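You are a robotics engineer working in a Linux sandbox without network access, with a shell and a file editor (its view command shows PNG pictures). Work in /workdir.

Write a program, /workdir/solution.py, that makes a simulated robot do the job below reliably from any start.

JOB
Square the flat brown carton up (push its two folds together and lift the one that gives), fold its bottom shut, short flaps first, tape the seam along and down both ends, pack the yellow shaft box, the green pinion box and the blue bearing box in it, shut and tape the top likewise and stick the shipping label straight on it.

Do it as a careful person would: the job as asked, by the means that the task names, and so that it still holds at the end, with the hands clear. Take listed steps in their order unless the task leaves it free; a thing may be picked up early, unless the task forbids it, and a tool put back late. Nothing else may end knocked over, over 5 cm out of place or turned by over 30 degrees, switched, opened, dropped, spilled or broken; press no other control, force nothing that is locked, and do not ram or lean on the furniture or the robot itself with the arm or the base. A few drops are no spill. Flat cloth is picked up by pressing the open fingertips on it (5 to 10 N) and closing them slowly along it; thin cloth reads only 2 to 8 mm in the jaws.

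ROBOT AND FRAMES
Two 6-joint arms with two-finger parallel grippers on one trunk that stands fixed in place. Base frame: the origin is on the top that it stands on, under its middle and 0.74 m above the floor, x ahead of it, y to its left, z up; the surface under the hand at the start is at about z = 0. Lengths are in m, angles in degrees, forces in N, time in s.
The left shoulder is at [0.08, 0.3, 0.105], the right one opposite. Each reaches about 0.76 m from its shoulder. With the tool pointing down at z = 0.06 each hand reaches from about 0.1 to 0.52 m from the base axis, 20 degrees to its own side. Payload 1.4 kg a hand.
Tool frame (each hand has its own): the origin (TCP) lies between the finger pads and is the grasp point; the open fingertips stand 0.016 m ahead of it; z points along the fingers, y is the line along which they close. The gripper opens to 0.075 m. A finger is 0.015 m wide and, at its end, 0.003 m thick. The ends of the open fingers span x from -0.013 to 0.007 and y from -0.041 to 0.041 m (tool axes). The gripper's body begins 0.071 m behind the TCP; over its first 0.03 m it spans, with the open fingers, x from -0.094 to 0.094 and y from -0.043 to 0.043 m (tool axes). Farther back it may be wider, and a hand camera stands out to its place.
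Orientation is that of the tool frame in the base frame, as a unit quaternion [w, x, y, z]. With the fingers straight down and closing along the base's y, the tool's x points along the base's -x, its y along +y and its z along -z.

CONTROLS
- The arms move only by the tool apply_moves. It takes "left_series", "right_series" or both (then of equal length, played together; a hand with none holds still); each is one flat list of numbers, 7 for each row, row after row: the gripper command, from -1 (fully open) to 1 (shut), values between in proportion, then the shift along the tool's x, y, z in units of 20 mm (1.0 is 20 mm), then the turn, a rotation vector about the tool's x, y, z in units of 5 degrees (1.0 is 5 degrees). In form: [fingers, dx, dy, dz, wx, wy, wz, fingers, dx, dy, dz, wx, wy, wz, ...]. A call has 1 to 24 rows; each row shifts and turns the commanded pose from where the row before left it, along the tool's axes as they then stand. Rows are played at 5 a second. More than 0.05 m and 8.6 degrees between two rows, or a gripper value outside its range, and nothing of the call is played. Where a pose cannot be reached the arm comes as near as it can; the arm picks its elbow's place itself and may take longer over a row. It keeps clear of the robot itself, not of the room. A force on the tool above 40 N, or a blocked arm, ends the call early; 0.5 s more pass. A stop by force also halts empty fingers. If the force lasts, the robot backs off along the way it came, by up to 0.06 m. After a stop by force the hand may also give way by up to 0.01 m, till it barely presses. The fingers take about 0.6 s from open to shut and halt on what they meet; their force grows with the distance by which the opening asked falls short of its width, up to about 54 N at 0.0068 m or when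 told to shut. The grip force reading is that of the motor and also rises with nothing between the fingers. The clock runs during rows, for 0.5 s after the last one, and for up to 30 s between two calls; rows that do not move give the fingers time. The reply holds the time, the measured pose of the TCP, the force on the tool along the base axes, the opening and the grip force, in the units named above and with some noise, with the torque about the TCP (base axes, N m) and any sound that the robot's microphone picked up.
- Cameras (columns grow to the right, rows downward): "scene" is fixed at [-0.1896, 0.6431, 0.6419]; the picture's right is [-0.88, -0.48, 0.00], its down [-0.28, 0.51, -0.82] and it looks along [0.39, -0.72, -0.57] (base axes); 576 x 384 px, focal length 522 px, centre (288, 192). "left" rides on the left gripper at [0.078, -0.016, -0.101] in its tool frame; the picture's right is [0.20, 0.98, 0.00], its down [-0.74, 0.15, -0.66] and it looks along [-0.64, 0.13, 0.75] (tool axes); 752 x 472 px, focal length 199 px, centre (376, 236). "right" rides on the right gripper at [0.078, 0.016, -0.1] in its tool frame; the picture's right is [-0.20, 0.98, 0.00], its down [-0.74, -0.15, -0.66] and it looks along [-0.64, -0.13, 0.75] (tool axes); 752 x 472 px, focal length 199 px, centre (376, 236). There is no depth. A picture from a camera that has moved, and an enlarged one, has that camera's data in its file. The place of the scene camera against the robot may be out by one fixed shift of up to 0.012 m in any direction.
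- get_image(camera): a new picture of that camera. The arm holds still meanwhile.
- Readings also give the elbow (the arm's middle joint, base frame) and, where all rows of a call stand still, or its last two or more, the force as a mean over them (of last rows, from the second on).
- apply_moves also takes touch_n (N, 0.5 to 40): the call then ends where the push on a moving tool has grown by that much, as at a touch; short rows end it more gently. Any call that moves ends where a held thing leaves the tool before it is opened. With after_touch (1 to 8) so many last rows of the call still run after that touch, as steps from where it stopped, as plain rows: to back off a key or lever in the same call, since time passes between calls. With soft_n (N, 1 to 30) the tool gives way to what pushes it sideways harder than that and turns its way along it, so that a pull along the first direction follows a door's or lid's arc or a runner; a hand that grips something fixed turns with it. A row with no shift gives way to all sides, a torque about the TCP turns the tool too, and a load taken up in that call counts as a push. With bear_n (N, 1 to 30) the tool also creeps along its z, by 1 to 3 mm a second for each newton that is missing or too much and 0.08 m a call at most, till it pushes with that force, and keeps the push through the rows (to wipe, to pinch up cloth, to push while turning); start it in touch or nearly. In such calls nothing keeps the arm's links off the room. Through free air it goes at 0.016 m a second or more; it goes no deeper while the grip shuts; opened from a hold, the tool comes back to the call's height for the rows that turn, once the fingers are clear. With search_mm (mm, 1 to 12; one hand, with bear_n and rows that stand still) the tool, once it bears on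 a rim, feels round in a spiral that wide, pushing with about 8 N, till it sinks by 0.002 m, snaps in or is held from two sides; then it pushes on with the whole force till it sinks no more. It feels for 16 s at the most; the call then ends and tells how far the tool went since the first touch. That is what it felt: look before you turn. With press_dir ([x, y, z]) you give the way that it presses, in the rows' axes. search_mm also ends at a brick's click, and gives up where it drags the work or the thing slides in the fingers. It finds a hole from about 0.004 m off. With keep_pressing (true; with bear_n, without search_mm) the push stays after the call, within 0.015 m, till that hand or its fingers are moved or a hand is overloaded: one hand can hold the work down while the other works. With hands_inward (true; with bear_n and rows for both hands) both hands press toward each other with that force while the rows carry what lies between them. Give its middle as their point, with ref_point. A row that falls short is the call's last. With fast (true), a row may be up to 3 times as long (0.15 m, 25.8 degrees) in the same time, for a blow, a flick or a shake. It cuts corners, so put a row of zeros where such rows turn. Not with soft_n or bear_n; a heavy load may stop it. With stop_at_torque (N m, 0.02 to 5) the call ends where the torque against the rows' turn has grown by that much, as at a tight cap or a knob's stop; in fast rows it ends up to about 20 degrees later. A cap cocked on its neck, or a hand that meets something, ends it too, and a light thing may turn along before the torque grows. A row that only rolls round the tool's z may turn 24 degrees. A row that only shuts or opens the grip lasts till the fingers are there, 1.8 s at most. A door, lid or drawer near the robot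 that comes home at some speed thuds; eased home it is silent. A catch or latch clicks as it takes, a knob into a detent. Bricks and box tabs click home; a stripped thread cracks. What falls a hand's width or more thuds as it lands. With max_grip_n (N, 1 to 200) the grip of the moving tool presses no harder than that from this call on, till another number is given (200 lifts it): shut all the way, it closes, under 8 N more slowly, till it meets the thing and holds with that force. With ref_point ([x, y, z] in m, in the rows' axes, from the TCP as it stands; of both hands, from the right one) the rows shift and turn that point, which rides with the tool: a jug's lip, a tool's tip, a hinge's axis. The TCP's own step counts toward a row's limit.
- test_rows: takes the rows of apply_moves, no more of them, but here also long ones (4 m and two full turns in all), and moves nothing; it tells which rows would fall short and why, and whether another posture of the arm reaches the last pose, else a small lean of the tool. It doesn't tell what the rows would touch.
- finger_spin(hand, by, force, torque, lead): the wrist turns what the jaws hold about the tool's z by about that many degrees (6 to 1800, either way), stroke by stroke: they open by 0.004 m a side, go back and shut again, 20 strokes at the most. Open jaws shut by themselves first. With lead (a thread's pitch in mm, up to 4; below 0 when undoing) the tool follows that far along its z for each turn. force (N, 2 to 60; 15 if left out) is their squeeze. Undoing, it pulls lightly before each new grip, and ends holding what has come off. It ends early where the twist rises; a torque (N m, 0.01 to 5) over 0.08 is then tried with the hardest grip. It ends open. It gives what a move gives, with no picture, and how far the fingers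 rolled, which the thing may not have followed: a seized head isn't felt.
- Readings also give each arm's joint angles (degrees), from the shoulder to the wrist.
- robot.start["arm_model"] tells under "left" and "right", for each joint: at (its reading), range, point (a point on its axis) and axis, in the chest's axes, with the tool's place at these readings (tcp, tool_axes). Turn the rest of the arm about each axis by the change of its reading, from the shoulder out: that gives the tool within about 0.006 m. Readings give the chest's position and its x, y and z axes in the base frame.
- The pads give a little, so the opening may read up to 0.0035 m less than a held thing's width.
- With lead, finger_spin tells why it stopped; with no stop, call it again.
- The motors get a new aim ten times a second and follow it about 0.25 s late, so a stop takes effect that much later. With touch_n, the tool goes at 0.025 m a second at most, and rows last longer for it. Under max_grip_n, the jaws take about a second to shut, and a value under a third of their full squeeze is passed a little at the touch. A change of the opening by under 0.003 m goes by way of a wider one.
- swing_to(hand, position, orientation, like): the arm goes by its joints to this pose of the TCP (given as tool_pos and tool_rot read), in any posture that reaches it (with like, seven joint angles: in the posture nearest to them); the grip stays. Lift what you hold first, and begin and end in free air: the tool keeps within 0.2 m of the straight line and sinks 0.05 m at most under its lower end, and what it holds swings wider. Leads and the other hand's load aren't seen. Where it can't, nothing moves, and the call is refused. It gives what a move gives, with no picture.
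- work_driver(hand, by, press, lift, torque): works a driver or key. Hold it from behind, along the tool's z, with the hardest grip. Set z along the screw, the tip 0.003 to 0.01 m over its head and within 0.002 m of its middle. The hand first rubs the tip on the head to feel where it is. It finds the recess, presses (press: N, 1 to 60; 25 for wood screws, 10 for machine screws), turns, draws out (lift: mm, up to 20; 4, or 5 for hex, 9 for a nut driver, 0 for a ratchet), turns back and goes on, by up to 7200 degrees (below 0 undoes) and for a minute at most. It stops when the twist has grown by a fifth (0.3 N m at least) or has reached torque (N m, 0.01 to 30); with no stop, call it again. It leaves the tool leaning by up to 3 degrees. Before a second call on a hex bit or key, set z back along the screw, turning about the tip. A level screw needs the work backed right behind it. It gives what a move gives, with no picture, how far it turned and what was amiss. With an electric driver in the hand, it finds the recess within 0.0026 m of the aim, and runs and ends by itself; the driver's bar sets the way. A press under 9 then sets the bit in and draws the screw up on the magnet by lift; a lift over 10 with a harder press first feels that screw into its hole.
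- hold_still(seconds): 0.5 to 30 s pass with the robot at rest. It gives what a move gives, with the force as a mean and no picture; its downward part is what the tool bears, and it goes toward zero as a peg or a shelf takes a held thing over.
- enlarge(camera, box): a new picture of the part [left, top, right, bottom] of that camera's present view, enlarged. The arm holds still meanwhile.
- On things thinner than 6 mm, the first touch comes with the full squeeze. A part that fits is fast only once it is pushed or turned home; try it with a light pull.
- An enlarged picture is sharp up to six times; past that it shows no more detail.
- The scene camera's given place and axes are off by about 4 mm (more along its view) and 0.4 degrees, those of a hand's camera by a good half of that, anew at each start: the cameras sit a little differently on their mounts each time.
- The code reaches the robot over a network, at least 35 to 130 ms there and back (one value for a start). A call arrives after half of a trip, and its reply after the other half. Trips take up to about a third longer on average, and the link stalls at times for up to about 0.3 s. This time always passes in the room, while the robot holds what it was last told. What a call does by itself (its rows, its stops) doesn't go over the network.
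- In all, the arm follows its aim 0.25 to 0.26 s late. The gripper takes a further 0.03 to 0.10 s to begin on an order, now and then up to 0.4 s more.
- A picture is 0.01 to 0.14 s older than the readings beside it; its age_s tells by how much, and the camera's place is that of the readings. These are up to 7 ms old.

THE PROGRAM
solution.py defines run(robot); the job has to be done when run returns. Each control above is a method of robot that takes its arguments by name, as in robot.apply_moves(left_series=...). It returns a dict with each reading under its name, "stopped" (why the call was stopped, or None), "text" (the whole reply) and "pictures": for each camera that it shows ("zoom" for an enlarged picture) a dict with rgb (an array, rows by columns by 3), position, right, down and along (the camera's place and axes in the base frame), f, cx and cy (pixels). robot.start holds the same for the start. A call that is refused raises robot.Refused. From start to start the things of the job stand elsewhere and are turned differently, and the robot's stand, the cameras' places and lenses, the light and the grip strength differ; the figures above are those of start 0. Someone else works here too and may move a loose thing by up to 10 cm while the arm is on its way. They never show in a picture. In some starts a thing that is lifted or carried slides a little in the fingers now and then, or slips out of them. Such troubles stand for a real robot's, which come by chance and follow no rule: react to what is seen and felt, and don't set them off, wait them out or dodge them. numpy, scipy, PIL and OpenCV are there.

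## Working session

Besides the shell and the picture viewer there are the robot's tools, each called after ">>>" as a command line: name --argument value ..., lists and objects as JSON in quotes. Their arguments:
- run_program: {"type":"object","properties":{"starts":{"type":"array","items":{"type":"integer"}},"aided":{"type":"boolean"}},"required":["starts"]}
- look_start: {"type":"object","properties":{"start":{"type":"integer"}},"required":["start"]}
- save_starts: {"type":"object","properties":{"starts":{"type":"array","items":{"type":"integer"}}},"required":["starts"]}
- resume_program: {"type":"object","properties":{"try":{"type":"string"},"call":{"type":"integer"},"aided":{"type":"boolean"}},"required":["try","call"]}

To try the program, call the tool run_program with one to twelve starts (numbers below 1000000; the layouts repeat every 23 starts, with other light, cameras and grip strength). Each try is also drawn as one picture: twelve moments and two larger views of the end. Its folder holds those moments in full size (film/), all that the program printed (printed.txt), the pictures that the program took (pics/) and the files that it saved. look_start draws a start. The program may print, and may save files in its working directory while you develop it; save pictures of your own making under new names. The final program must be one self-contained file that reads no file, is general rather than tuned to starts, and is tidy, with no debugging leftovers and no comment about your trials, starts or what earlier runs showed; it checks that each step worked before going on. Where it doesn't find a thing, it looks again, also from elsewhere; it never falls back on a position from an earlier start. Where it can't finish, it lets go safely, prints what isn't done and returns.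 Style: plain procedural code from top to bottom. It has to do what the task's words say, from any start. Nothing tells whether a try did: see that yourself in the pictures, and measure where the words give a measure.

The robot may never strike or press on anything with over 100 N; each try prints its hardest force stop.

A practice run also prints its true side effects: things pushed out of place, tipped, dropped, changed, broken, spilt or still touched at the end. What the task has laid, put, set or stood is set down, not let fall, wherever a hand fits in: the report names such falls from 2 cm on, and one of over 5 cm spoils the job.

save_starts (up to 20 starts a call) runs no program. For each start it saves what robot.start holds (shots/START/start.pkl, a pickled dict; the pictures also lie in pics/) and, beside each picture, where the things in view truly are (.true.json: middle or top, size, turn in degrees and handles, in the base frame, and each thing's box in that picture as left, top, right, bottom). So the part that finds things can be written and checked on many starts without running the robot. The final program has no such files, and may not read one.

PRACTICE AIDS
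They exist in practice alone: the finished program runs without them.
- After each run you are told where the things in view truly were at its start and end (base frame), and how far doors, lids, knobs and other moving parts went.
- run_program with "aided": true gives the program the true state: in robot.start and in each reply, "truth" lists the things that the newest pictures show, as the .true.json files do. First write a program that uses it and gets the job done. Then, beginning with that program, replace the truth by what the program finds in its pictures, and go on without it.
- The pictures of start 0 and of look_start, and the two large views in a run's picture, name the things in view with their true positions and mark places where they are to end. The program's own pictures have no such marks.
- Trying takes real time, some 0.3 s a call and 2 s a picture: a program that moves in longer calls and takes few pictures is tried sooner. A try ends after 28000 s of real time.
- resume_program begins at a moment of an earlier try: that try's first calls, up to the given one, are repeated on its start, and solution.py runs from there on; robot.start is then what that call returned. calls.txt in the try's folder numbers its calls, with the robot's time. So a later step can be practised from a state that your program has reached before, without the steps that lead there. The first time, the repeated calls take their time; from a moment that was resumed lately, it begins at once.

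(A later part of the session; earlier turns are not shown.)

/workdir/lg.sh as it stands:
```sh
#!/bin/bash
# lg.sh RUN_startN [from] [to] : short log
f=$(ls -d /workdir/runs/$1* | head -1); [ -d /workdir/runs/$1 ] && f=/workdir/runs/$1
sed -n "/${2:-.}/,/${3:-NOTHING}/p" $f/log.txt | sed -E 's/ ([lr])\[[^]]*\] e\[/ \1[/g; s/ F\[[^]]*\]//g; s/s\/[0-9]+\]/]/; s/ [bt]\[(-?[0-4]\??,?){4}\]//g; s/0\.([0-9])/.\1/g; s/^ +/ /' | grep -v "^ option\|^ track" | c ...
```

```bash
cd /workdir; cat src/steps.py src/carton.py
```

```text
# ---------------------------------------------------------------- the small boxes

def box_holds(name, tilts):
    """The tool's poses from above, in a box's frame, that take it across its width, and the cost of each."""
    length, _, height = BOXES[name]
    turn, tilt, along = grid(range(0, 360, 180 if length > 0.07 else 90), tilts, np.linspace(-0.056, 0.056, 5) if length > 0.07 and len(tilts) > 1 else 0)
    level = np.maximum(0.005 + np.abs(tilt) / 9000, height - 0.024) - height / 2
    return placing(np.outer(along, X) + np.outer(level, Z), pointing(turn, tilt, 0)), np.abs(tilt) / 150 + 300 * along ** 2


def box_balls(name, held):
    length, width, height = BOXES[name]
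    ends = np.array([length - height, 0, 0]) / 2
    rows = [string_of(-ends + y * Y, ends + y * Y, 0.55 * height, 3) for y in ((height - width) / 2, (width - height) / 2)]
    return carried(held, np.vstack(rows))


def choose_hold(name, places, tilts):
    """How to hold a box, and at which of some places it can then be set down."""
    hand, (holds, cost) = STATE["packer"], box_holds(name, tilts)
    starts, ends = PLACE[name] @ holds, np.array(places)[:, None] @ holds
    cost = cost + awkwardness(hand, np.stack([starts, shifted(starts, 0.04 * Z)], 1), GRIP[hand], [carton_at()] * 2, but=("carton", name))
    cost = cost + awkwardness(hand, ends.reshape(-1, 1, 4, 4), BOXES[name][1], [carton_at()], but=("carton", name)).reshape(len(places), -1)
    for k in np.argsort(cost.min(0)):
        print("   pick", name, k, cost[:, k].min().round(2)) if cost[:, k].min() < 6 else 0  # DBG
        if cost[:, k].min() < 6 and allowed(hand, [raised(hand, starts[k], 0.06), starts[k]]):
            return holds[k], places[cost[:, k].argmin()]
    raise NoRoom(f"the hand can't get at the {name}")


def pick_box(name, places, tilts):
    """Take a box so that it can be set down at one of the places. Returns that place and the tool's pose on the box."""
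    hand, (length, width, _) = STATE["packer"], BOXES[name]
    GRIP[hand] = min(0.075, width + 0.024)
    for _ in range(4):
        held, place = choose_hold(name, places, tilts)
        planned = PLACE[name] @ held
        travel(hand, raised(hand, planned, 0.06))
        if still_there(name, hand):
            break
    else:
        raise Trouble(f"the {name} can't be made out")
    alike = PLACE[name] @ pose(R=rot(Z, range(0, 360, 180 if length > 0.07 else 90)))
    hold = min(alike @ held, key=lambda T: gap(T, planned)[1])
    go(hand, [shifted(hold, 0.035 * Z), hold], 0.08)
    jaws(hand, 0.0, max_grip_n=30)
    if abs(opening(hand) - width) > 0.008:
        raise Slipped(f"the {name} is not in the fingers")
    carrying(hand, box_balls(name, inv(held)))
    STATE["picked"] = name, hold @ inv(held), held
    del WORLD[name]
    go(hand, raised(hand, hold, 0.06))
    return place, held


def lost(name, hand):
    """Open the hand that has missed or lost a thing, and find that again."""
    below = tool(hand)[:3, 3] * (1, 1, 0)
    carrying(hand)
    set_aim(hand, tool(hand))
    jaws(hand, 0.075)
    if AIM[hand][2, 3] < 0.07:
        go(hand, raised(hand, AIM[hand], 0.06))
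    search(name, hand, below)


def set_box_down(name, place, held, over=0.05, slide=np.zeros(3)):
    """Come straight down from a height, slide the last bit and let go."""
    hand, end = STATE["packer"], place @ held
    way = [raised(hand, shifted(end, -slide), height) for height in np.linspace(over, 0.012, 1 + int(over / 0.03))]
    travel(hand, way[0])
    if over > HEIGHT:
        carton_stayed()
    if go(hand, way[1:], 0.1) and tool(hand)[2, 3] > end[2, 3] + 0.02:
        go(hand, way[0])
        raise Trouble(f"the {name} met something on its way down")
    sh("low", [hand])  # DBG
    go(hand, shifted(end, -0.002 * Z), 0.04)
    jaws(hand, BOXES[name][1] + 0.01)
    carrying(hand)
    put(name, place)
    go(hand, way[::-1])


def move_box(name, places, tilts, *descent):
    """Carry a box to one of the places."""
    hand = STATE["packer"]
    for _ in range(4):
        try:
            set_box_down(name, *pick_box(name, places, tilts), *descent)
            print("   set", name, PLACE[name][:3, 3].round(3), {k: v for k, v in truth().get(name, {}).items() if k in ("centre", "yaw", "tilt")})  # DBG
            return
        except Slipped:
            lost(name, hand)
    raise Trouble(f"the {name} could not be moved")


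# For each box: its place along and across the carton, the fingers' tilt, and how far it slides along the floor.
PACKING = ((0.035, 0.046, 13, 0.018), (0.085, -0.03, 34, 0.03), (0.018, -0.03, 13, 0.0))


def outline(T, size):
    x, y = grid(np.linspace(-0.5, 0.5, 7) * size[0], np.linspace(-0.5, 0.5, 3) * size[1])
    return carried(T, np.column_stack([x, y, 0 * x, 0 * x]))


def set_aside(name):
    """Move a box to a free spot in front of the packing arm."""
    side, size = SIDE[STATE["packer"]], BOXES[name]
    xs, yaws = ((0.255,), (0, 180)) if size[0] > 0.07 else ((0.215, 0.287, 0.36), (0, 90, 180, 270))
    spots = [flat_pose(x, side * y, yaw, size[2] / 2) for x, y, yaw in zip(*grid(xs, (0.23, 0.308, 0.345, 0.38), yaws))]
    spots = [T for T in spots if (inv(STATE["edge"]) @ T)[0, 3] < -0.022]
    room = np.array([min(0.014, off_blocks(outline(T, size), things(name))) + 0.1 * side * T[1, 3] for T in spots])
    move_box(name, [T for T, r in zip(spots, room) if r > room.max() - 0.002], (0, 15, -15, 30, -30))


def packing_heading():
    return -SIDE[STATE["packer"]] * SEAM_HEADING


def floor_frame():
    """On the floor of the upright carton, x along it and away from the packing arm."""
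    K = CARTON["K"]
    away = bearing(K[:3, 3] - arm_base(STATE["packer"]))
    return flat_pose(K[0, 3], K[1, 3], away + wrap(bearing(K[:3, 0]) - away, 180), 2 * CARD)


def is_packed(name):
    return np.all(np.abs(at(inv(floor_frame()), PLACE[name][:3, 3]))[:2] < (LENGTH / 2, WIDTH / 2))


def look_inside():
    """Make sure that each box shows in the carton."""
    hand, floor = STATE["packer"], floor_frame()
    picture = look(hand, at(floor, 0.36 * Z), floor[:3, 3])
    inside = sampled(picture, at(floor, np.stack(np.meshgrid(np.arange(-0.115, 0.115, 0.002), np.arange(-0.08, 0.08, 0.002), 0.025), -1)[:, :, 0]))
    for name, (length, width, _) in BOXES.items():
        share = np.count_nonzero(inside["colours"] & LOOKS[name][1][0][1]) * 0.002 ** 2 / (length * width)
        print("   inside", name, round(share, 2))  # DBG
        if share < 0.1:
            search(name, hand, floor[:3, 3])
            if not is_packed(name):
                STATE["packed"].remove(name)
                raise Trouble(f"the {name} is not in the carton")
            del WORLD[name]


def pack():
    """The long box goes along one wall and the two small ones along the other; the hand leans off the wall."""
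    side = -SIDE[STATE["packer"]]
    bring(level_pose(packing_heading()))
    for name, (x, y, tilt, slide) in zip(BOXES, PACKING):
        if name in STATE["packed"]:
            continue
        floor = floor_frame()
        place = floor @ pose((x, side * y, BOXES[name][2] / 2 + 0.004), rot(X, 10 * side * np.sign(y)))
        how = place @ pose(R=rot(Z, range(0, 360, 180 if BOXES[name][0] > 0.07 else 90))), [tilt], 0.21, slide * floor[:3, 0]
        try:
            move_box(name, *how)
        except NoRoom:
            set_aside(name)
            move_box(name, *how)
        STATE["packed"].add(name)
        del WORLD[name]
    look_inside()


# ---------------------------------------------------------------- squaring the carton up

def lying_frame():
    """On the table under the wall that the carton lies on, x toward the fold that rises."""
    x, y, _ = carton_at()[1][0][:3, 3]
    return flat_pose(x, y, bearing(CARTON["K"][:3, 0]))


def slide_flat(start, goal, spots, blocks_at=None):
    """Slide a flat thing to another pose under two fingertips. For each hand there are some spots on it to choose from."""
    path = np.array([blend(start, goal, s) for s in (0, 0, 0.25, 0.5, 0.75, 1, 1)])
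    options, extra = {}, {}
    for hand in SIDE:
        k, toward, tilt, roll = grid(range(len(spots[hand])), np.arange(0, 360, 20), (10, 20, 30, 40), (-90, -45, 0, 45, 90))
        on_it = path @ placing(spots[hand][k], pointing(toward, tilt, roll))[:, None]
        options[hand] = shifted(on_it, np.outer((0.03, 0, 0, 0, 0, 0, 0.03), Z))
        extra[hand], GRIP[hand] = tilt / 200 - np.linalg.norm(spots[hand][k], axis=1), 0.0
    tracks = best_pair(options, 0.0, blocks_at and [blocks_at(T) for T in path], extra, ("carton", LEAFLET) if blocks_at else ("carton",))
    for hand in SIDE:
        travel(hand, tracks[hand][0])
    carton_stayed()
    for hand in SIDE:
        tracks[hand] = shifted(tracks[hand], feel(hand, tracks[hand][1], -Z))
    ways = {hand: unit(track[-1, :3, 3] - track[0, :3, 3]) for hand, track in tracks.items()}
    move({hand: [pressing(hand, T, (at(T, TIP), -6 * Z + 3 * ways[hand] * (k > 0))) for k, T in enumerate(track[1:-1])]
          for hand, track in tracks.items()}, 0.06)
    sh("dragged")  # DBG
    move({hand: track[-2:] for hand, track in tracks.items()})


def draw_to_middle():
    """Slide the flat carton to where both hands reach its folds."""
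    pusher, goal = STATE["pusher"], lying_pose() @ pose(0.005 * X, rot(X, 90))
    spots = {pusher: np.column_stack(grid((0.11, 0.15, 0.19), (-0.03, 0.03), 0.013)),
             OTHER[pusher]: np.column_stack(grid((-0.09, -0.06), (-0.03, 0.03), 0.013))}
    for _ in range(5):
        C, before = lying_frame(), CARTON["K"]
        if gap(C, goal)[0] < 0.02 and gap(C, goal)[1] < 4:
            return
        slide_flat(C, goal, spots)
        set_carton(K=goal @ inv(C) @ before)
        see_carton((blend(before, CARTON["K"], 0.6), 2))
    raise Trouble("the flat carton does not slide")


def sheared(corner):
    """The lying carton's pose at another corner angle."""
    return CARTON["K"] @ carton_walls(CARTON["corner"])[1][0] @ inv(carton_walls(corner)[1][0])


def push_folds_together(seconds):
    """Stop one fold with a hand, push the other one up and over, and hold the corners bent past square for a while."""
    pusher, stopper = STATE["pusher"], OTHER[STATE["pusher"]]
    C, corner = lying_frame(), CARTON["corner"]
    along, flat = C[:3, 0], corner < 15
    angles = np.array([2, 5, 10, 20, 32, 45, 60, 75, 90, 105, 118, 130])
    angles = angles if flat else np.array([corner - 10, corner - 5, *angles[angles > corner]])
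    radius = WIDTH + (0.002 if flat else -0.008)
    folds = at(C, np.column_stack([LENGTH / 2 + radius * cos(angles), 0 * angles, CARD + radius * sin(angles)]))
    ways = unit(at(C, (-LENGTH / 2, 0, 0)) - folds)
    pushes = np.interp(angles, *(((2, 5, 10, 60, 90, 135), (5, 7, 10, 10, 7, 5)) if flat else ((corner, 135), (0, 5))))[:, None] * ways
    askew, tilt, lean, roll = grid((-10, 0, 10), np.arange(-10, 31, 5), np.arange(-30, 31, 10), (-90, 90))
    axes = rot(along, lean) @ pointing(bearing(-along) + askew, tilt, roll)
    options = placing((folds + 0.003 * along)[:, None], axes, TIP - 0.003 * Z)
    extra = [((tilt - np.interp(a, (10, 75), (25, 0))) / (6 + a / 4)) ** 2 + (lean / (10 + a)) ** 2 + (askew / 30) ** 2 for a in angles]
    track = options[range(len(angles)), best_track(pusher, shifted(options, 0.01 * (Z + along)), 0.0, extra)]
    stops = placing(at(C, (-0.133, 0, 0.002)), pointing(bearing(along) + np.array([5, 13]) * SIDE[stopper], [22, 46], 90 * SIDE[stopper]))

    beside = shifted(track[0], 0.012 * along)
    approach({stopper: [shifted(stops[0], 0.04 * Z - 0.01 * along)], pusher: [shifted(beside, 0.04 * flat * Z)]})
    carton_stayed()
    stops = shifted(stops, feel(stopper, stops[0], -Z) - 0.004 * Z)
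    go(stopper, stops[0])
    if flat:
        track = shifted(track, feel(pusher, beside, -Z, 0.006, 0.024) + 0.0045 * Z)
        track = shifted(track, feel(pusher, track[0], -along, 0.012, 0.04))
    else:
        track[2:] = shifted(track[2:], -0.012 * along)
    pressed = np.array([pressing(pusher, T, (at(T, TIP), push)) for T, push in zip(track, pushes)])
    sh("in")  # DBG
    for T in pressed[:-4]:
        go(pusher, T, 0.06)
        sh("up", [pusher])  # DBG
    move({pusher: pressed[-4], stopper: stops[1]}, 0.07)
    go(pusher, pressed[-3:], 0.1)
    pause(seconds)
    sh("136")  # DBG
    go(pusher, shifted(tool(pusher), np.outer((0, 0.04, 0.11), along) + np.outer((0, 0.04, 0.08), Z)), 0.06)
    nudge(stopper, 0.05 * Z - 0.04 * along)
    others = [(sheared(angle), angle) for angle in (2, 50)]
    set_carton(K=shifted(sheared(85), -0.01 * along), corner=85)
    see_carton(*others)
    sh("rest", [])  # DBG


def lying_pose():
    return pose(WORK, rot(Z, 90 * SIDE[STATE["pusher"]])) @ pose(0.03 * X, rot(X, -90))


def square_up():
    """The card springs back, but less each time that it is bent."""
    for _ in range(8):
        if CARTON["corner"] > 86:
            return
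        if CARTON["corner"] < 15:
            draw_to_middle()
        elif gap(on_table(lying_pose()), sheared(90))[0] > 0.04 or gap(lying_pose(), CARTON["K"])[1] > 10:
            bring(lying_pose())
        push_folds_together(np.clip(0.6 * (84 - CARTON["corner"]), 0.5, 7))
    raise Trouble("the carton does not stay square")


# ---------------------------------------------------------------- handling the carton

CARTON = {"K": None, "corner": 2.0, "bottom": [0.0] * 4, "top": [0.0] * 4}
END = {"bottom": -1, "top": 1}
WORK, SEAM_HEADING = np.array([0.25, 0.0, 0.0]), 25.0
TAPER, HOLDER = "left", "right"     # As the gun lies, only the left hand can draw it along the seam away from the robot.


def carton_at(**changes):
    return carton_blocks(**{**CARTON, **changes})


def set_carton(**changes):
    CARTON.update(changes)
    WORLD["carton"] = carton_at()


def upper_end():
    return "top" if CARTON["K"][2, 2] > 0 else "bottom"


def on_table(K, height=0.0, **changes):
    lowest = min(T[2, 3] - np.abs(T[2, :3]) @ half for T, half in carton_at(K=K, **changes))
    return shifted(K, (height - lowest) * Z)


def facing(K, long):
    """Which of the two long or the two short walls is on each hand's side."""
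    k = int(long)
    if (K @ carton_walls(90)[k][0])[1, 0] < 0:
        k += 2
    return {"left": k, "right": (k + 2) % 4}


def squeeze_plan(goal, lift):
    """Both hands' poses before, on and after two walls. To lift, the fingers stand steeply: only their ends have grip."""
    K = CARTON["K"]
    share = np.clip(np.arange(-2, 9) / 6, 0, 1)
    path = np.array([K, K] + [on_table(blend(K, goal, s), lift) for s in share[2:-2]] + [goal, goal])
    tilts = np.linspace(-1, 1, 9) * (32 if lift else 72)
    toward, first, last = grid(np.arange(0, 360, 10), tilts, tilts)
    apart = np.outer([0.025] + [0] * 9 + [0.025], Z)
    holds = touching(apart, pointing(toward[:, None], first[:, None] + np.outer(last - first, share), 0), -Z, 0.06)
    room = np.array([0, 0.07, 0.036]) - 0.03 * np.abs(np.column_stack([0 * toward, cos(toward), sin(toward)]))
    handy = sum(T[2, :3] * max(0, 0.12 - T[2, 3]) + T[0, :3] * max(0, 0.3 - T[0, 3]) * (lift > 0) for T in (K, goal))
    options, outward = {}, {}
    for hand, k in facing(path[5], abs(path[5, 1, 1]) > abs(path[5, 1, 0])).items():
        wall = carton_walls(CARTON["corner"])[k][0]
        spots = pose(X * CARD / 2 + np.clip(handy @ wall[:3, :3], -room, room), frame(X, Y))
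        options[hand], outward[hand] = path @ wall @ spots[:, None] @ holds, (path @ wall)[:, :3, 0]
    extra = (0.3 if lift else 0.8) * sin(toward) ** 4 + (first / 90) ** 4 + (last / 90) ** 4 + ((last - first) / 80) ** 2
    return best_pair(options, 0.06, [carton_at(K=T) for T in path], dict.fromkeys(SIDE, extra)), outward


def carry(goal):
    """Take the carton between both hands and slide it to another pose, or lift it if it is to be tipped."""
    goal = on_table(goal)
    lift = 0.015 if goal[2, :3] @ CARTON["K"][2, :3] < 0.9 else 0.0
    tracks, outward = squeeze_plan(goal, lift)
    for hand in SIDE:
        GRIP[hand] = 0.06
        travel(hand, tracks[hand][0])
    carton_stayed()
    pressed = {hand: [pressing(hand, shifted(T, -0.004 * out), (at(T, TIP), -6 * out)) for T, out in zip(tracks[hand], outward[hand])]
               for hand in SIDE}
    move({hand: [tracks[hand][1], pressed[hand][1]] for hand in SIDE}, 0.06)
    sh("squeeze")  # DBG
    move({hand: pressed[hand][2:6] for hand in SIDE}, 0.06, 22)
    sh("half")  # DBG
    move({hand: pressed[hand][6:-1] for hand in SIDE}, 0.06, 22)
    sh("carried")  # DBG
    move({hand: tracks[hand][-2:] for hand in SIDE}, 0.06)
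    set_carton(K=goal)


def level_pose(yaw):
    """The carton the same way up as it is, in the work place and with its length along a heading."""
    K = CARTON["K"]
    return pose(WORK, rot(Z, yaw + 180 * round((bearing(K[:3, 0]) - yaw) / 180)) @ rot(X, 0 if K[2, 2] > 0 else 180))


def bring(goal):
    """Carry the carton to a pose, until it is seen to stand there."""
    for _ in range(4):
        before = CARTON["K"]
        distance, angle = gap(before, on_table(goal))
        if distance < 0.015 and angle < 6:
            return
        try:
            carry(goal)
        except NoRoom:
            carry(shifted(goal, 0.02 * X))
        see_carton((before, CARTON["corner"]))
        sh("brought", [])  # DBG
        if CARTON["K"][2, :3] @ goal[2, :3] < 0.9:
            break
    raise Trouble("the carton did not go where it should")


def turn_over(*poses):
    """Bring the carton to one pose after the other, from the one that has the same side up as it has now."""
    for K in poses[np.argmax([K[2, :3] @ CARTON["K"][2, :3] for K in poses]):]:
        bring(K)


def hinge_frame(end, k):
    """A flap's hinge: x outward, z along the open flap."""
    T, _, height = carton_walls(CARTON["corner"])[k]
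    return CARTON["K"] @ T @ pose(END[end] * height / 2 * Z, rot(X, 0 if end == "top" else 180))


def flaps_at(angles):
    """The carton's blocks when some of the upper flaps, given by number, stand at other angles."""
    end = upper_end()
    return carton_at(**{end: [angles.get(k, now) for k, now in enumerate(CARTON[end])]})


def flap_options(k, angles, aside=0.0):
    """Ways to bend an upper flap with shut fingers: poses before it and on it, their cost, and the forces needed."""
    askew, tilt, raising, roll = grid(np.arange(-90, 91, 10), np.arange(20, 61, 5), (0, 15), np.arange(-45, 46, 15))
    hinge = hinge_frame(upper_end(), k)
    F = hinge @ pose(aside * Y, rot(Y, -angles))
    F[0] = F[0] @ pose(0.025 * X)
    axes = pointing((bearing(-hinge[:3, 0]) + askew)[:, None], tilt[:, None] - np.outer(raising, angles / 135), roll[:, None])
    pushes = -np.interp(angles, (0, 30, 90), (1, 4, 4.5))[:, None] * F[:, :3, 0]
    return touching((F @ [CARD / 2, 0, 0.072, 1])[:, :3], axes, -F[:, :3, 0], 0.0), (askew / 100) ** 2 + (roll / 100) ** 2, pushes


def sweep(first, last, count=10):
    return np.array([first, *np.linspace(first, last, count)])


def approach(tracks):
    for hand, track in tracks.items():
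        GRIP[hand] = 0.0
        travel(hand, track[0])


def bend(tracks, pushes, seconds):
    if move({hand: [pressing(hand, T, (at(T, TIP), push)) for T, push in zip(track, pushes[hand])][1:] for hand, track in tracks.items()}, 0.08):
        raise Trouble("a hand met something at the flaps")
    pause(seconds)
    sh("bent")  # DBG


def crease_short_flaps():
    """Bend both in so far that they spring back to level.

    Over the packed boxes the far one can't go that far. It is held down until a long flap leans over it."""
    flaps, side = facing(CARTON["K"], False), facing(CARTON["K"], True)[HOLDER]
    packed = upper_end() == "top"
    angles = {TAPER: sweep(0, 133 if packed else 148), HOLDER: sweep(0, 148)}
    options, extra, pushes = {}, {}, {}
    for hand in SIDE:
        options[hand], extra[hand], pushes[hand] = flap_options(flaps[hand], angles[hand], 0.025 * SIDE[TAPER] * packed)
    if packed:
        extra[TAPER] = extra[TAPER] + awkwardness(TAPER, options[TAPER][:, -1:], 0.0, [flaps_at({side: 50, flaps[TAPER]: 140})])
    tracks = best_pair(options, 0.0, [flaps_at({flaps[TAPER]: a, flaps[HOLDER]: b}) for a, b in zip(angles[TAPER], angles[HOLDER])], extra)
    approach(tracks)
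    carton_stayed()
    bend(tracks, pushes, 4)
    if packed:
        low = tracks[TAPER][-1]
        move({HOLDER: tracks[HOLDER][-2:3:-1], TAPER: [pressing(TAPER, low, (at(low, TIP), -9 * Z))] * 6}, 0.12)
        set_carton(top=[{flaps[TAPER]: 133, flaps[HOLDER]: 88}.get(k, 0) for k in range(4)])
        sh("held")  # DBG
        ways, cost, push = flap_options(side, sweep(0, 50, 4))
        track = best_option(HOLDER, ways, 0.0, [flaps_at({side: a}) for a in sweep(0, 50, 4)], [body_now(TAPER)] * 5, cost)
        approach({HOLDER: track})
        bend({HOLDER: track}, {HOLDER: push}, 3)
        go(HOLDER, track[-2:0:-1])
        tracks = {TAPER: np.array([*tracks[TAPER], low])}
    move({hand: track[-2:3:-1] for hand, track in tracks.items()}, 0.12)
    sh("free")  # DBG
    set_carton(**{upper_end(): [28 * (packed and k == side) if k % 2 else 88 for k in range(4)]})


def crease_long_flaps():
    """Bend both down flat; they spring back half way.

    One that already leans in goes first. It then holds the short flaps and the carton down for the other one."""
    flaps = facing(CARTON["K"], True)
    now = {hand: CARTON[upper_end()][k] for hand, k in flaps.items()}
    angles = {hand: sweep(min(now[hand], 25), 90, 7) for hand in SIDE}
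    second, first = sorted(SIDE, key=now.get)
    if now[first] > now[second] + 15:
        angles = {first: np.append(angles[first], [90] * 7), second: np.insert(angles[second], 1, [angles[second][0]] * 7)}
    options, extra, pushes = {}, {}, {}
    for hand in SIDE:
        options[hand], extra[hand], pushes[hand] = flap_options(flaps[hand], angles[hand])
    pushes[first][8:] *= 2.3
    tracks = best_pair(options, 0.0, [flaps_at({flaps["left"]: a, flaps["right"]: b}) for a, b in zip(angles["left"], angles["right"])], extra)
    approach(tracks)
    carton_stayed()
    bend(tracks, pushes, 4)
    move({first: tracks[first][6:1:-1], second: tracks[second][-2:-7:-1]}, 0.12)
    sh("free")  # DBG
    set_carton(**{upper_end(): [88, 50, 88, 50]})
```

```bash
cd /workdir; cat src/tape.py; ls runs/069_start0 runs/069_start0/film
```

```text
# ---------------------------------------------------------------- taping

def seam_frame():
    """In the middle of the carton's upper face, x along the seam and away from the robot."""
    K = CARTON["K"]
    return flat_pose(K[0, 3], K[1, 3], wrap(bearing(K[:3, 0]), 180), K[2, 3] + (HEIGHT + CARD) / 2)


def gun_hold(hand):
    """How to hold the gun where it lies and where it is to lie: from straight above, or leaning as far as the reach asks for."""
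    holds = GUN_HOLD @ pose(R=rot(Y, -np.arange(0, 41, 4)))
    margins = [inverse(hand, G @ holds)[1] for G in (PLACE[GUN], STATE.get("gun rest", PLACE[GUN]))]
    return holds[np.argmax(np.minimum(np.min(margins, 0), 14))]


def gun_lifted(hand, T):
    inward = heading(bearing(arm_base(hand) - T[:3, 3]))
    return shifted(T, np.outer((0.025, 0.09), Z) + np.outer((0.01, 0.07), inward))


def take_gun(hand):
    GRIP[hand] = 0.075
    for _ in range(3):
        travel(hand, raised(hand, PLACE[GUN] @ gun_hold(hand), 0.07))
        if still_there(GUN, hand):
            break
    STATE["gun hold"] = gun_hold(hand)
    STATE.setdefault("gun home", PLACE[GUN])
    STATE.setdefault("gun rest", PLACE[GUN])
    T = PLACE[GUN] @ STATE["gun hold"]
    GRIP[hand] = 0.06
    go(hand, [raised(hand, T, 0.06), shifted(T, 0.025 * Z), T], 0.08)
    jaws(hand, 0.0, max_grip_n=200)
    if abs(opening(hand) - 0.022) > 0.006:
        raise Slipped("the tape gun is not in the fingers")
    carrying(hand, carried(inv(STATE["gun hold"]), GUN_BALLS), 3.9)
    del WORLD[GUN]
    go(hand, gun_lifted(hand, T), 0.08)


def put_gun_down(hand):
    T = STATE["gun rest"] @ STATE["gun hold"]
    low, high = gun_lifted(hand, T)
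    travel(hand, high)
    go(hand, [low, shifted(T, 0.006 * Z)], 0.08)
    carrying(hand)
    go(hand, T, 0.02)
    jaws(hand, 0.06)
    go(hand, [shifted(T, 0.025 * Z), raised(hand, T, 0.07)])
    put(GUN, STATE["gun rest"])
    still_there(GUN, hand)
    if gap(PLACE[GUN] @ STATE["gun hold"], T)[0] > 0.035:
        raise Slipped("the tape gun does not lie where it should")
    del STATE["gun rest"]


def gun_frame(S, x, z, lean):
    return S @ pose((x, 0, z), rot(Y, -lean) @ np.column_stack([-X, Z, Y]))


def gun_pose(S, x, z, lean, ahead=0.0, up=0.0):
    """The command that brings the roller to a place in the seam's plane and lets it press ahead and upward."""
    T = gun_frame(S, x, z, lean) @ STATE["gun hold"]
    return pressing(TAPER, T, (at(S, (x, 0, z)), S[:3, :3] @ (ahead, 0, up)))


# The roller's way: place along the seam, height over it, the handle's slope, and the push ahead and upward.
# It rounds the far edge with little force, for there the soft arm would let it run away.
OUT = LENGTH / 2 + CARD + ROLLER
ONTO_THE_END = [(-OUT - 0.025, -0.024, 76, 0, 0), (-OUT, -0.024, 76, 1, 0), (-OUT, -0.024, 76, 5, 0)]
UP_THE_END = [(-OUT, height, 76, 5.5, 0) for height in (-0.024, -0.048, -0.002)]
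OVER_THE_EDGE = [(-OUT, height, 76, 4.4, 0) for height in np.arange(0.007, 0.05, 0.007)]
ONTO_THE_SEAM = [(-OUT + 0.026, ROLLER, 76, 0.5, -1), (-OUT + 0.026, ROLLER, 76, 0.7, -5), (-0.09, ROLLER, 77, 0.7, -6.5)]
ALONG_THE_SEAM = [(-0.06, ROLLER, 77, 0.5, -6.5), (0, ROLLER, 68, 0.5, -6.5), (0.06, ROLLER, 54, 0.5, -6.5)]
ROUND_THE_EDGE = [(0.118, ROLLER, 40, 0.3, -6), (OUT - ROLLER, ROLLER, 35, 0, -2.5), (OUT + 0.008, 0.004, 32, 0, -1), (OUT + 0.006, -0.01, 28, 0, -0.5)]
DOWN_THE_END = [(OUT, -0.013, 25, -6.5, -0.5), (OUT, -0.055, 27, -6.5, -0.5)]
CUT_OFF = [(OUT, -0.05, slope, -4, 0) for slope in (45, 53, 60, 66)]


def swept(S, way):
    """The balls that the arm with the gun fills on a way."""
    poses = np.array([gun_pose(S, *step[:3]) for step in way])
    return arm_balls(TAPER, inverse(TAPER, poses)[0], gripper_balls(TAPER)).reshape(-1, 4)


def roller():
    return (inv(seam_frame()) @ tool(TAPER) @ inv(STATE["gun hold"]))[:3, 3]


def holding(T, ahead=1.0):
    """The command with which the free hand holds the carton down against the roller's push.

    An arm that is told to be more than 0.1 m from where it is counts as blocked."""
    told = pressing(HOLDER, T, (at(T, TIP), -(16 if abs(ahead) >= 1 else 12) * Z - 0.3 * ahead * seam_frame()[:3, 0]))
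    return blend(T, told, min(1, 0.093 / gap(T, told)[0]))


def roll(way, held):
    """Lead the gun along a way, steering it back to the seam, while the other hand keeps pressing. Returns what was heard."""
    steer, heard = STATE["steer"], ""
    for step in way:
        for _ in range(2):
            stopped = move({TAPER: gun_pose(seam_frame() @ pose(steer), *step), HOLDER: holding(held, step[3])}, 0.05, 22)
            heard += STATE["reply"].get("heard", "")
            gunlog(step)  # DBG
            if not stopped:
                break
        _, aside, height = roller()
        if step[0] < 0.1 and (abs(aside) > 0.028 or height < step[1] - 0.025):
            go(TAPER, tool(TAPER), 0.08)
            raise Trouble("the roller has run off the seam")
        steer[1] = np.clip(steer[1] - 0.5 * aside, -0.012, 0.012)
    return heard


def hold_down(spots, towards, rolls, width, way):
    """Press the free hand's fingers on the carton, where the gun will pass them by. Returns the pose that touches.

    Open fingers come from higher up, astride the seam, and take both long flaps down with them."""
    hand, S, astride = HOLDER, seam_frame(), width > 0.05
    k, toward, tilt, roll = grid(range(len(spots)), towards, np.arange(10, 61, 5), rolls)
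    options = S @ touching(np.array(spots)[k], pointing(toward, tilt, roll), -Z, width)
    blocks = [carton_at(**{upper_end(): [90] * 4})] * 2
    high, low = best_option(hand, np.stack([shifted(options, (0.065 if astride else 0.03) * Z), options], 1), width, blocks,
                            [swept(S, way) + (0, 0, 0, 0.018)] * 2, tilt / 150)
    GRIP[hand] = width
    travel(hand, high)
    if astride:
        carton_stayed()
    go(hand, [low, holding(low)], 0.06)
    set_carton(**{upper_end(): [90] * 4})
    sh("hold", [hand])  # DBG
    return low


def lay_tape():
    """Up the near end, along the seam and down the far end. Where the roller meets the card tells how to correct its way."""
    steer = STATE["steer"] = np.zeros(3)
    held = hold_down([(0.088, 0, 0)], np.arange(-35, 36, 5), 0, 0.075, UP_THE_END + ONTO_THE_SEAM)
    roll(ONTO_THE_END, held)
    steer[0] = np.clip(roller()[0] + OUT - 0.004, -0.015, 0.018)
    roll(UP_THE_END, held)
    steer[0] = np.clip(roller()[0] + OUT - 0.004, steer[0], steer[0] + 0.006)
    for step in OVER_THE_EDGE:
        if roller()[0] - steer[0] < 0.013 - OUT:
            roll([step], held)
    roll(ONTO_THE_SEAM, held)
    go(HOLDER, [held, shifted(held, 0.03 * Z)], 0.08)
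    held = hold_down([(x, -0.063, 0) for x in (-0.03, 0, 0.03)], np.arange(50, 131, 10), (-90, 0, 90), 0.01, ONTO_THE_SEAM + ALONG_THE_SEAM + ROUND_THE_EDGE + DOWN_THE_END)
    roll(ALONG_THE_SEAM, held)
    steer[2] = top = np.clip(roller()[2] - ROLLER, -0.008, 0.015)
    for _ in range(3):
        roll(ROUND_THE_EDGE, held)
        steer[2] -= np.clip(roller()[2] - top - ROUND_THE_EDGE[-1][1], 0, 0.008)
        roll(DOWN_THE_END[:1], held)
        if roller()[2] < top + 0.004:
            break
        steer[2] -= 0.005
    roll(DOWN_THE_END[1:], held)
    for step in CUT_OFF:
        if "snap" in roll([step], held):
            break
    roll([(OUT + 0.05, -0.06, step[2], 0, 0), (OUT + 0.05, 0.03, 58, 0, 0)], held)
    go(HOLDER, [held, shifted(held, 0.03 * Z)], 0.08)


def with_gun(hand, *actions):
    """Take the gun, do some things with it and put it down; take it up again whenever it slips out on the way."""
    STATE["gun hand"] = hand
    for action in (*actions, lambda: put_gun_down(hand)):
        for tries_left in (3, 2, 1, 0):
            try:
                if not WEIGHT[hand]:
                    take_gun(hand)
                action()
                break
            except Slipped:
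                lost(GUN, hand)
                if not tries_left or action is lay_tape:
                    raise


def is_taped(tails):
    """Whether tape shows all along the seam and so far down both ends. Taped card is richer in colour."""
    S, end = seam_frame(), LENGTH / 2 + CARD
    along, across = np.arange(-end - tails, end + tails, 0.002), np.linspace(-0.07, 0.07, 71)
    below = np.maximum(np.abs(along) - end, 0)
    track = np.column_stack([np.clip(along, -end, end), 0 * along, -below])
    outward = np.where(below[:, None] > 0, np.outer(np.sign(along), X), Z)
    pictures = [look(TAPER, at(S, (0.22, 0.12, 0.06)), at(S, (0.1, 0, -0.03))),
                look(HOLDER, at(S, (-0.25, -0.12, 0.12)), at(S, (-0.1, 0, -0.03)))]
    taped = np.zeros(len(track), bool)
    for picture in pictures + overview():
        strip = sampled(picture, at(S, track[:, None] + np.outer(across, Y)))
        richness = np.log((strip["rgb"][..., 0] + 1.0) / (strip["rgb"][..., 2] + 1.0))
        plain = np.median(richness[:, np.abs(across) > 0.045], 1)
        sides = [np.median(richness[:, np.abs(across - y) < 0.005], 1) for y in (-0.007, 0.007)]
        in_view = np.sum(outward * unit(at(inv(S), picture["pose"][:3, 3]) - track), 1) > 0.3
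        taped |= in_view & (plain > 0.2) & (np.minimum(*sides) > plain + 0.2)
    print("   tape", "".join("#" if t else "." for t in taped[::2]))  # DBG
    return np.convolve(taped, np.ones(5), "valid").all()


def taping_pose():
    """The carton in the work place, turned so far that the gun's handle will clear what stands beyond it."""
    def room(yaw):
        S = flat_pose(*WORK[:2], yaw, HEIGHT)
        return min(0.03, off_blocks(carried(gun_frame(S, *DOWN_THE_END[-1][:3]), GUN_BALLS), things("carton", GUN, *BOXES)))

    return level_pose(max(SEAM_HEADING + np.arange(0, 13, 3), key=room))


def tape_seam():
    """Lay a strip along the seam, and another one if that has left a gap."""
    for tails in (0.056, 0.038, 0.038):
        bring(taping_pose())
        with_gun(TAPER, lambda: travel(TAPER, gun_pose(seam_frame(), -OUT - 0.04, 0, 76)), lay_tape)
        mark("tape laid")  # DBG
        see_carton()
        if is_taped(tails):
            return
    raise Trouble("the tape does not cover the seam")


def fold_shut():
    """Short flaps first, then the long ones, which stay half up until they are taped."""
    for _ in range(5):
        flaps = CARTON[upper_end()]
        if min(flaps[0::2]) < 70 and max(flaps[1::2]) < 40:
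            bring(taping_pose() if upper_end() == "top" else level_pose(90))
            crease_short_flaps()
        elif min(flaps[1::2]) < 40:
            bring(taping_pose())
            crease_long_flaps()
        else:
            return
        see_carton()
        mark("flaps")  # DBG
    raise Trouble("the flaps do not stay down")
runs/069_start0:
calls.txt
film
film.png
log.txt
pics
pics.pkl
printed.txt
rec.pkl
snaps.pkl
solution.py

runs/069_start0/film:
00_0s.png
01_68s.png
02_133s.png
03_229s.png
04_373s.png
05_481s.png
06_564s.png
07_670s.png
08_736s.png
09_793s.png
10_806s.png
11_820s.png
```

View /workdir/runs/069_start0/film.png

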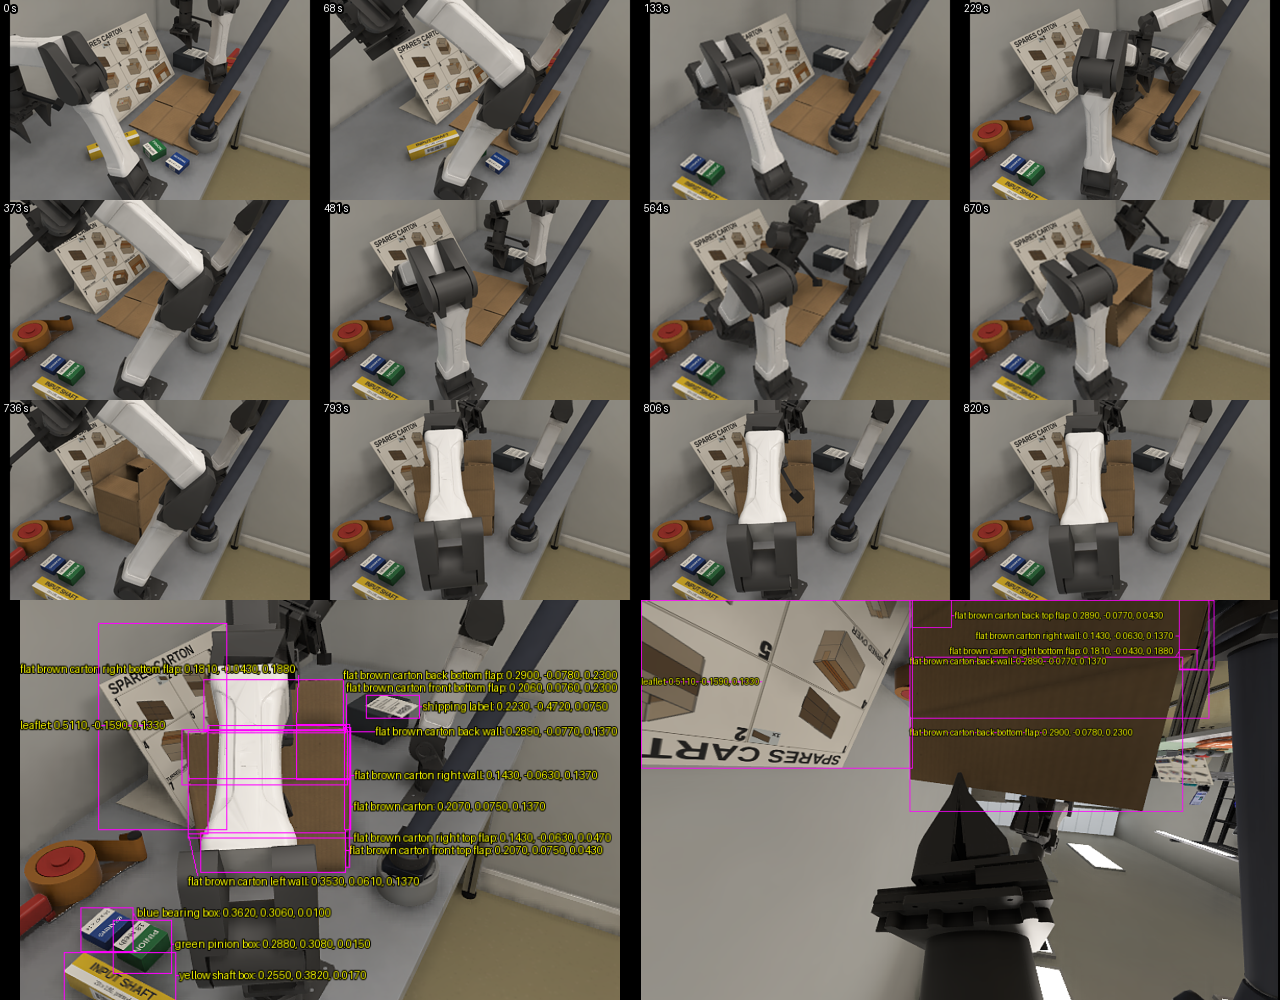

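```bash
cd /workdir; W=130 ./lg.sh 069_start0 | tail -n +120 | grep -v "\] up:" | head -120
```

```text
 touch [-.0025 -.0024] True
 touch [-.0023 -.0023] True
 touch [.0405] False
[442] in: l[-4 -3 4] 1d r[0 1 1] 2d | K[.243 -.122 .007] yaw-92 up-y~0 c2
[462] 136: l[-3 -4 5] 1d r[-9 -1 3] 2d | K[.243 -.122 .007] yaw-92 up-y~0 c2
 carton .98 c2 err [ 1 -4  0] [0 0 0] c.0
[473] rest: | K[.243 -.122 .007] yaw-92 up-y~0 c2
 touch [-.0022 -.0023] True
 touch [-.0027 -.0026] True
 touch [.0415] False
[492] in: l[-4 -3 4] 1d r[-2 2 1] 3d | K[.243 -.122 .007] yaw-92 up-y~0 c2
[513] 136: l[-3 -4 5] 1d r[-16 -1 5] 3d | K[.243 -.122 .007] yaw-92 up-y~0 c2
 settle right .010 2.6
 carton .98 c2 err [ 1 -3  0] [0 0 0] c.0
[524] rest: | K[.243 -.122 .007] yaw-92 up-y~0 c2
 touch [-.0019 -.0021] True
 touch [-.002 -.002] True
 touch [.0376] False
[543] in: l[-6 -1 4] 2d r[-5 -2 0] 1d | K[.243 -.12 .007] yaw-92 up-y~0 c2
[564] 136: l[-5 -1 5] 2d r[-6 -1 2] 1d | K[.243 -.12 .007] yaw-92 up-y~0 c2
 carton .98 c2 err [ 2 -6  0] [0 0 0] c.0
[575] rest: | K[.243 -.119 .007] yaw-92 up-y~0 c2
 settle left .012 1.2
 settle left .018 2.2
 touch [-.0022 -.0025] True
 touch [-.0023 -.0024] True
 touch [.0432] False
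[595] in: l[0 -2 3] 0d r[-4 3 0] 1d | K[.243 -.117 .007] yaw-92 up-y~0 c2
[615] 136: l[1 -2 4] 0d r[-10 1 1] 1d | K[.243 -.117 .007] yaw-92 up-y~0 c2
 carton .98 c2 err [ 1 -4  0] [0 0 0] c.0
[627] rest: | K[.243 -.117 .007] yaw-92 up-y~0 c2
 touch [-.002  -.0026] True
 touch [.0062 .0066] True
 touch [.0151 .0148] True
[647] in: l[0 -3 3] 1d r[-5 0 -1] 2d | K[.246 -.112 .007] yaw-91 up-y~0 c2
 TEXT 652 the right upper arm leant on something, up to 7 N
 TEXT 653 the right upper arm leant on something, up to 9 N
[667] 136: l[1 3 4] 1d r[-8 -34 14] 6d | K[.251 .011 .08 ] yaw-92 up-y~5 c135 b[0?,1,5,-2]
 carton .98 c93 err [ 3 -2  0] [0 0 1] c.9
[678] rest: | K[.245 -.031 .089] yaw-93 up-y~0 c92
Could not square the carton up: the carton does not stay square.
 at square_up:1817
== call 455: trouble
 carton .98 c92 err [ 4 -2  0] [0 0 1] c.6
== call 463: square the carton up
 pair 1771 1366 cost .62 .84 room .248
[694] squeeze: l[9 7 2] 3d r[2 -8 2] 2d | K[.251 -.036 .089] yaw-92 up-y~0 c92
[698] half: l[10 8 -6] 3d r[-3 -8 -9] 3d | K[.247 -.021 .166] yaw-94 up-y~45 c97
[701] carried: l[6 8 1] 2d r[-8 -8 4] 1d | K[.243 -.003 .138] yaw-95 up-z~1 c98
 carton .95 c98 err [4 0 0] [0 0 1] c1.2
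 carton 1.00 c98 err [4 0 0] [0 0 4] c1.2
[712] brought: | K[.241 -.002 .137] yaw-94 up-z~0 c96
== call 476: stand it bottom up
 pair 1465 850 cost .44 .76 room .034
[728] bent: l[8 -27 20] 7d r[-4 24 23] 8d | K[.245 -.008 .136] yaw-94 up-z~0 c92 b[142,-1,151,-2]
[730] free: l[2 0 2] 1d r[-10 -1 1] 2d | K[.245 -.008 .137] yaw-94 up-z~0 c92 b[84,-1,89,-2]
 carton .89 c92 err [5 0 0] [0 0 0] c.0
 carton 1.00 c92 err [5 0 0] [0 0 3] c.0
== call 488: flaps
 pair 1277 10 cost 1.17 .61 room .168
[744] squeeze: l[4 6 -4] 2d r[-12 -25 -6] 6d | K[.247 -.013 .138] yaw-92 up-z~1 c92 b[84,-1,89,-2]
[747] half: l[16 10 -6] 4d r[-25 -24 -13] 6d | K[.243 -.007 .14 ] yaw-119 up-z~2 c91 b[84,-1,89,-2]
[749] carried: l[24 9 -2] 5d r[-23 -15 -6] 5d | K[.238 .001 .139] yaw-144 up-z~1 c88 b[84,-1,89,-1]
 settle right .012 1.9
 carton .96 c87 err [4 0 0] [0 0 1] c-.7
 carton 1.00 c87 err [4 0 0] [0 0 1] c-.7
[760] brought: | K[.238 .002 .137] yaw-144 up-z~0 c88 b[84,-1,89,-1]
 pair 2774 1842 cost .40 .36 room .185
[773] squeeze: l[-8 16 -16] 5d r[14 -10 -6] 3d | K[.241 -.001 .137] yaw-143 up-z~0 c88 b[84,-1,89,-1]
[774] half: l[-8 18 -18] 6d r[14 -10 -6] 3d | K[.245 -.001 .137] yaw-146 up-z~0 c89 b[84,-1,89,-1]
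[776] carried: l[-8 19 -20] 6d r[14 -10 -6] 3d | K[.249 -.002 .136] yaw-149 up-z~0 c88 b[84,-1,89,-1]
 carton .97 c87 err [ 3 -2  0] [0 0 1] c-.7
 carton 1.00 c87 err [ 3 -2  0] [0 0 1] c-.7
[786] brought: | K[.248 -.001 .137] yaw-149 up-z~0 c88 b[84,-1,89,-1]
 pair 1221 746 cost .12 .33 room .031
 stayed .214 458
Could not fold the bottom shut: the carton has been moved.
 at fold_shut:2053 crease_long_flaps:1534 carton_stayed:1295
== call 517: trouble
 carton .96 c87 err [4 0 0] [0 0 1] c-.7
 carton 1.00 c87 err [4 0 0] [0 0 1] c-.7
 pair 1348 746 cost .14 .32 room .034
 stayed .143 279
Could not fold the bottom shut: the carton has been moved.
 at fold_shut:2053 crease_long_flaps:1534 carton_stayed:1295
== call 528: trouble
 carton .96 c87 err [ 2 -2  0] [0 0 1] c-.7
 carton 1.00 c87 err [ 2 -2  0] [0 0 1] c-.7
 pair 1221 746 cost .11 .33 room .031
 stayed .164 322
Could not fold the bottom shut: the carton has been moved.
 at fold_shut:2053 crease_long_flaps:1534 carton_stayed:1295
== call 539: trouble
Not done: fold the bottom shut, tape the bottom, stand it upright, pack the boxes, fold the top shut, tape the top, stick the labe
== call 539: end
```

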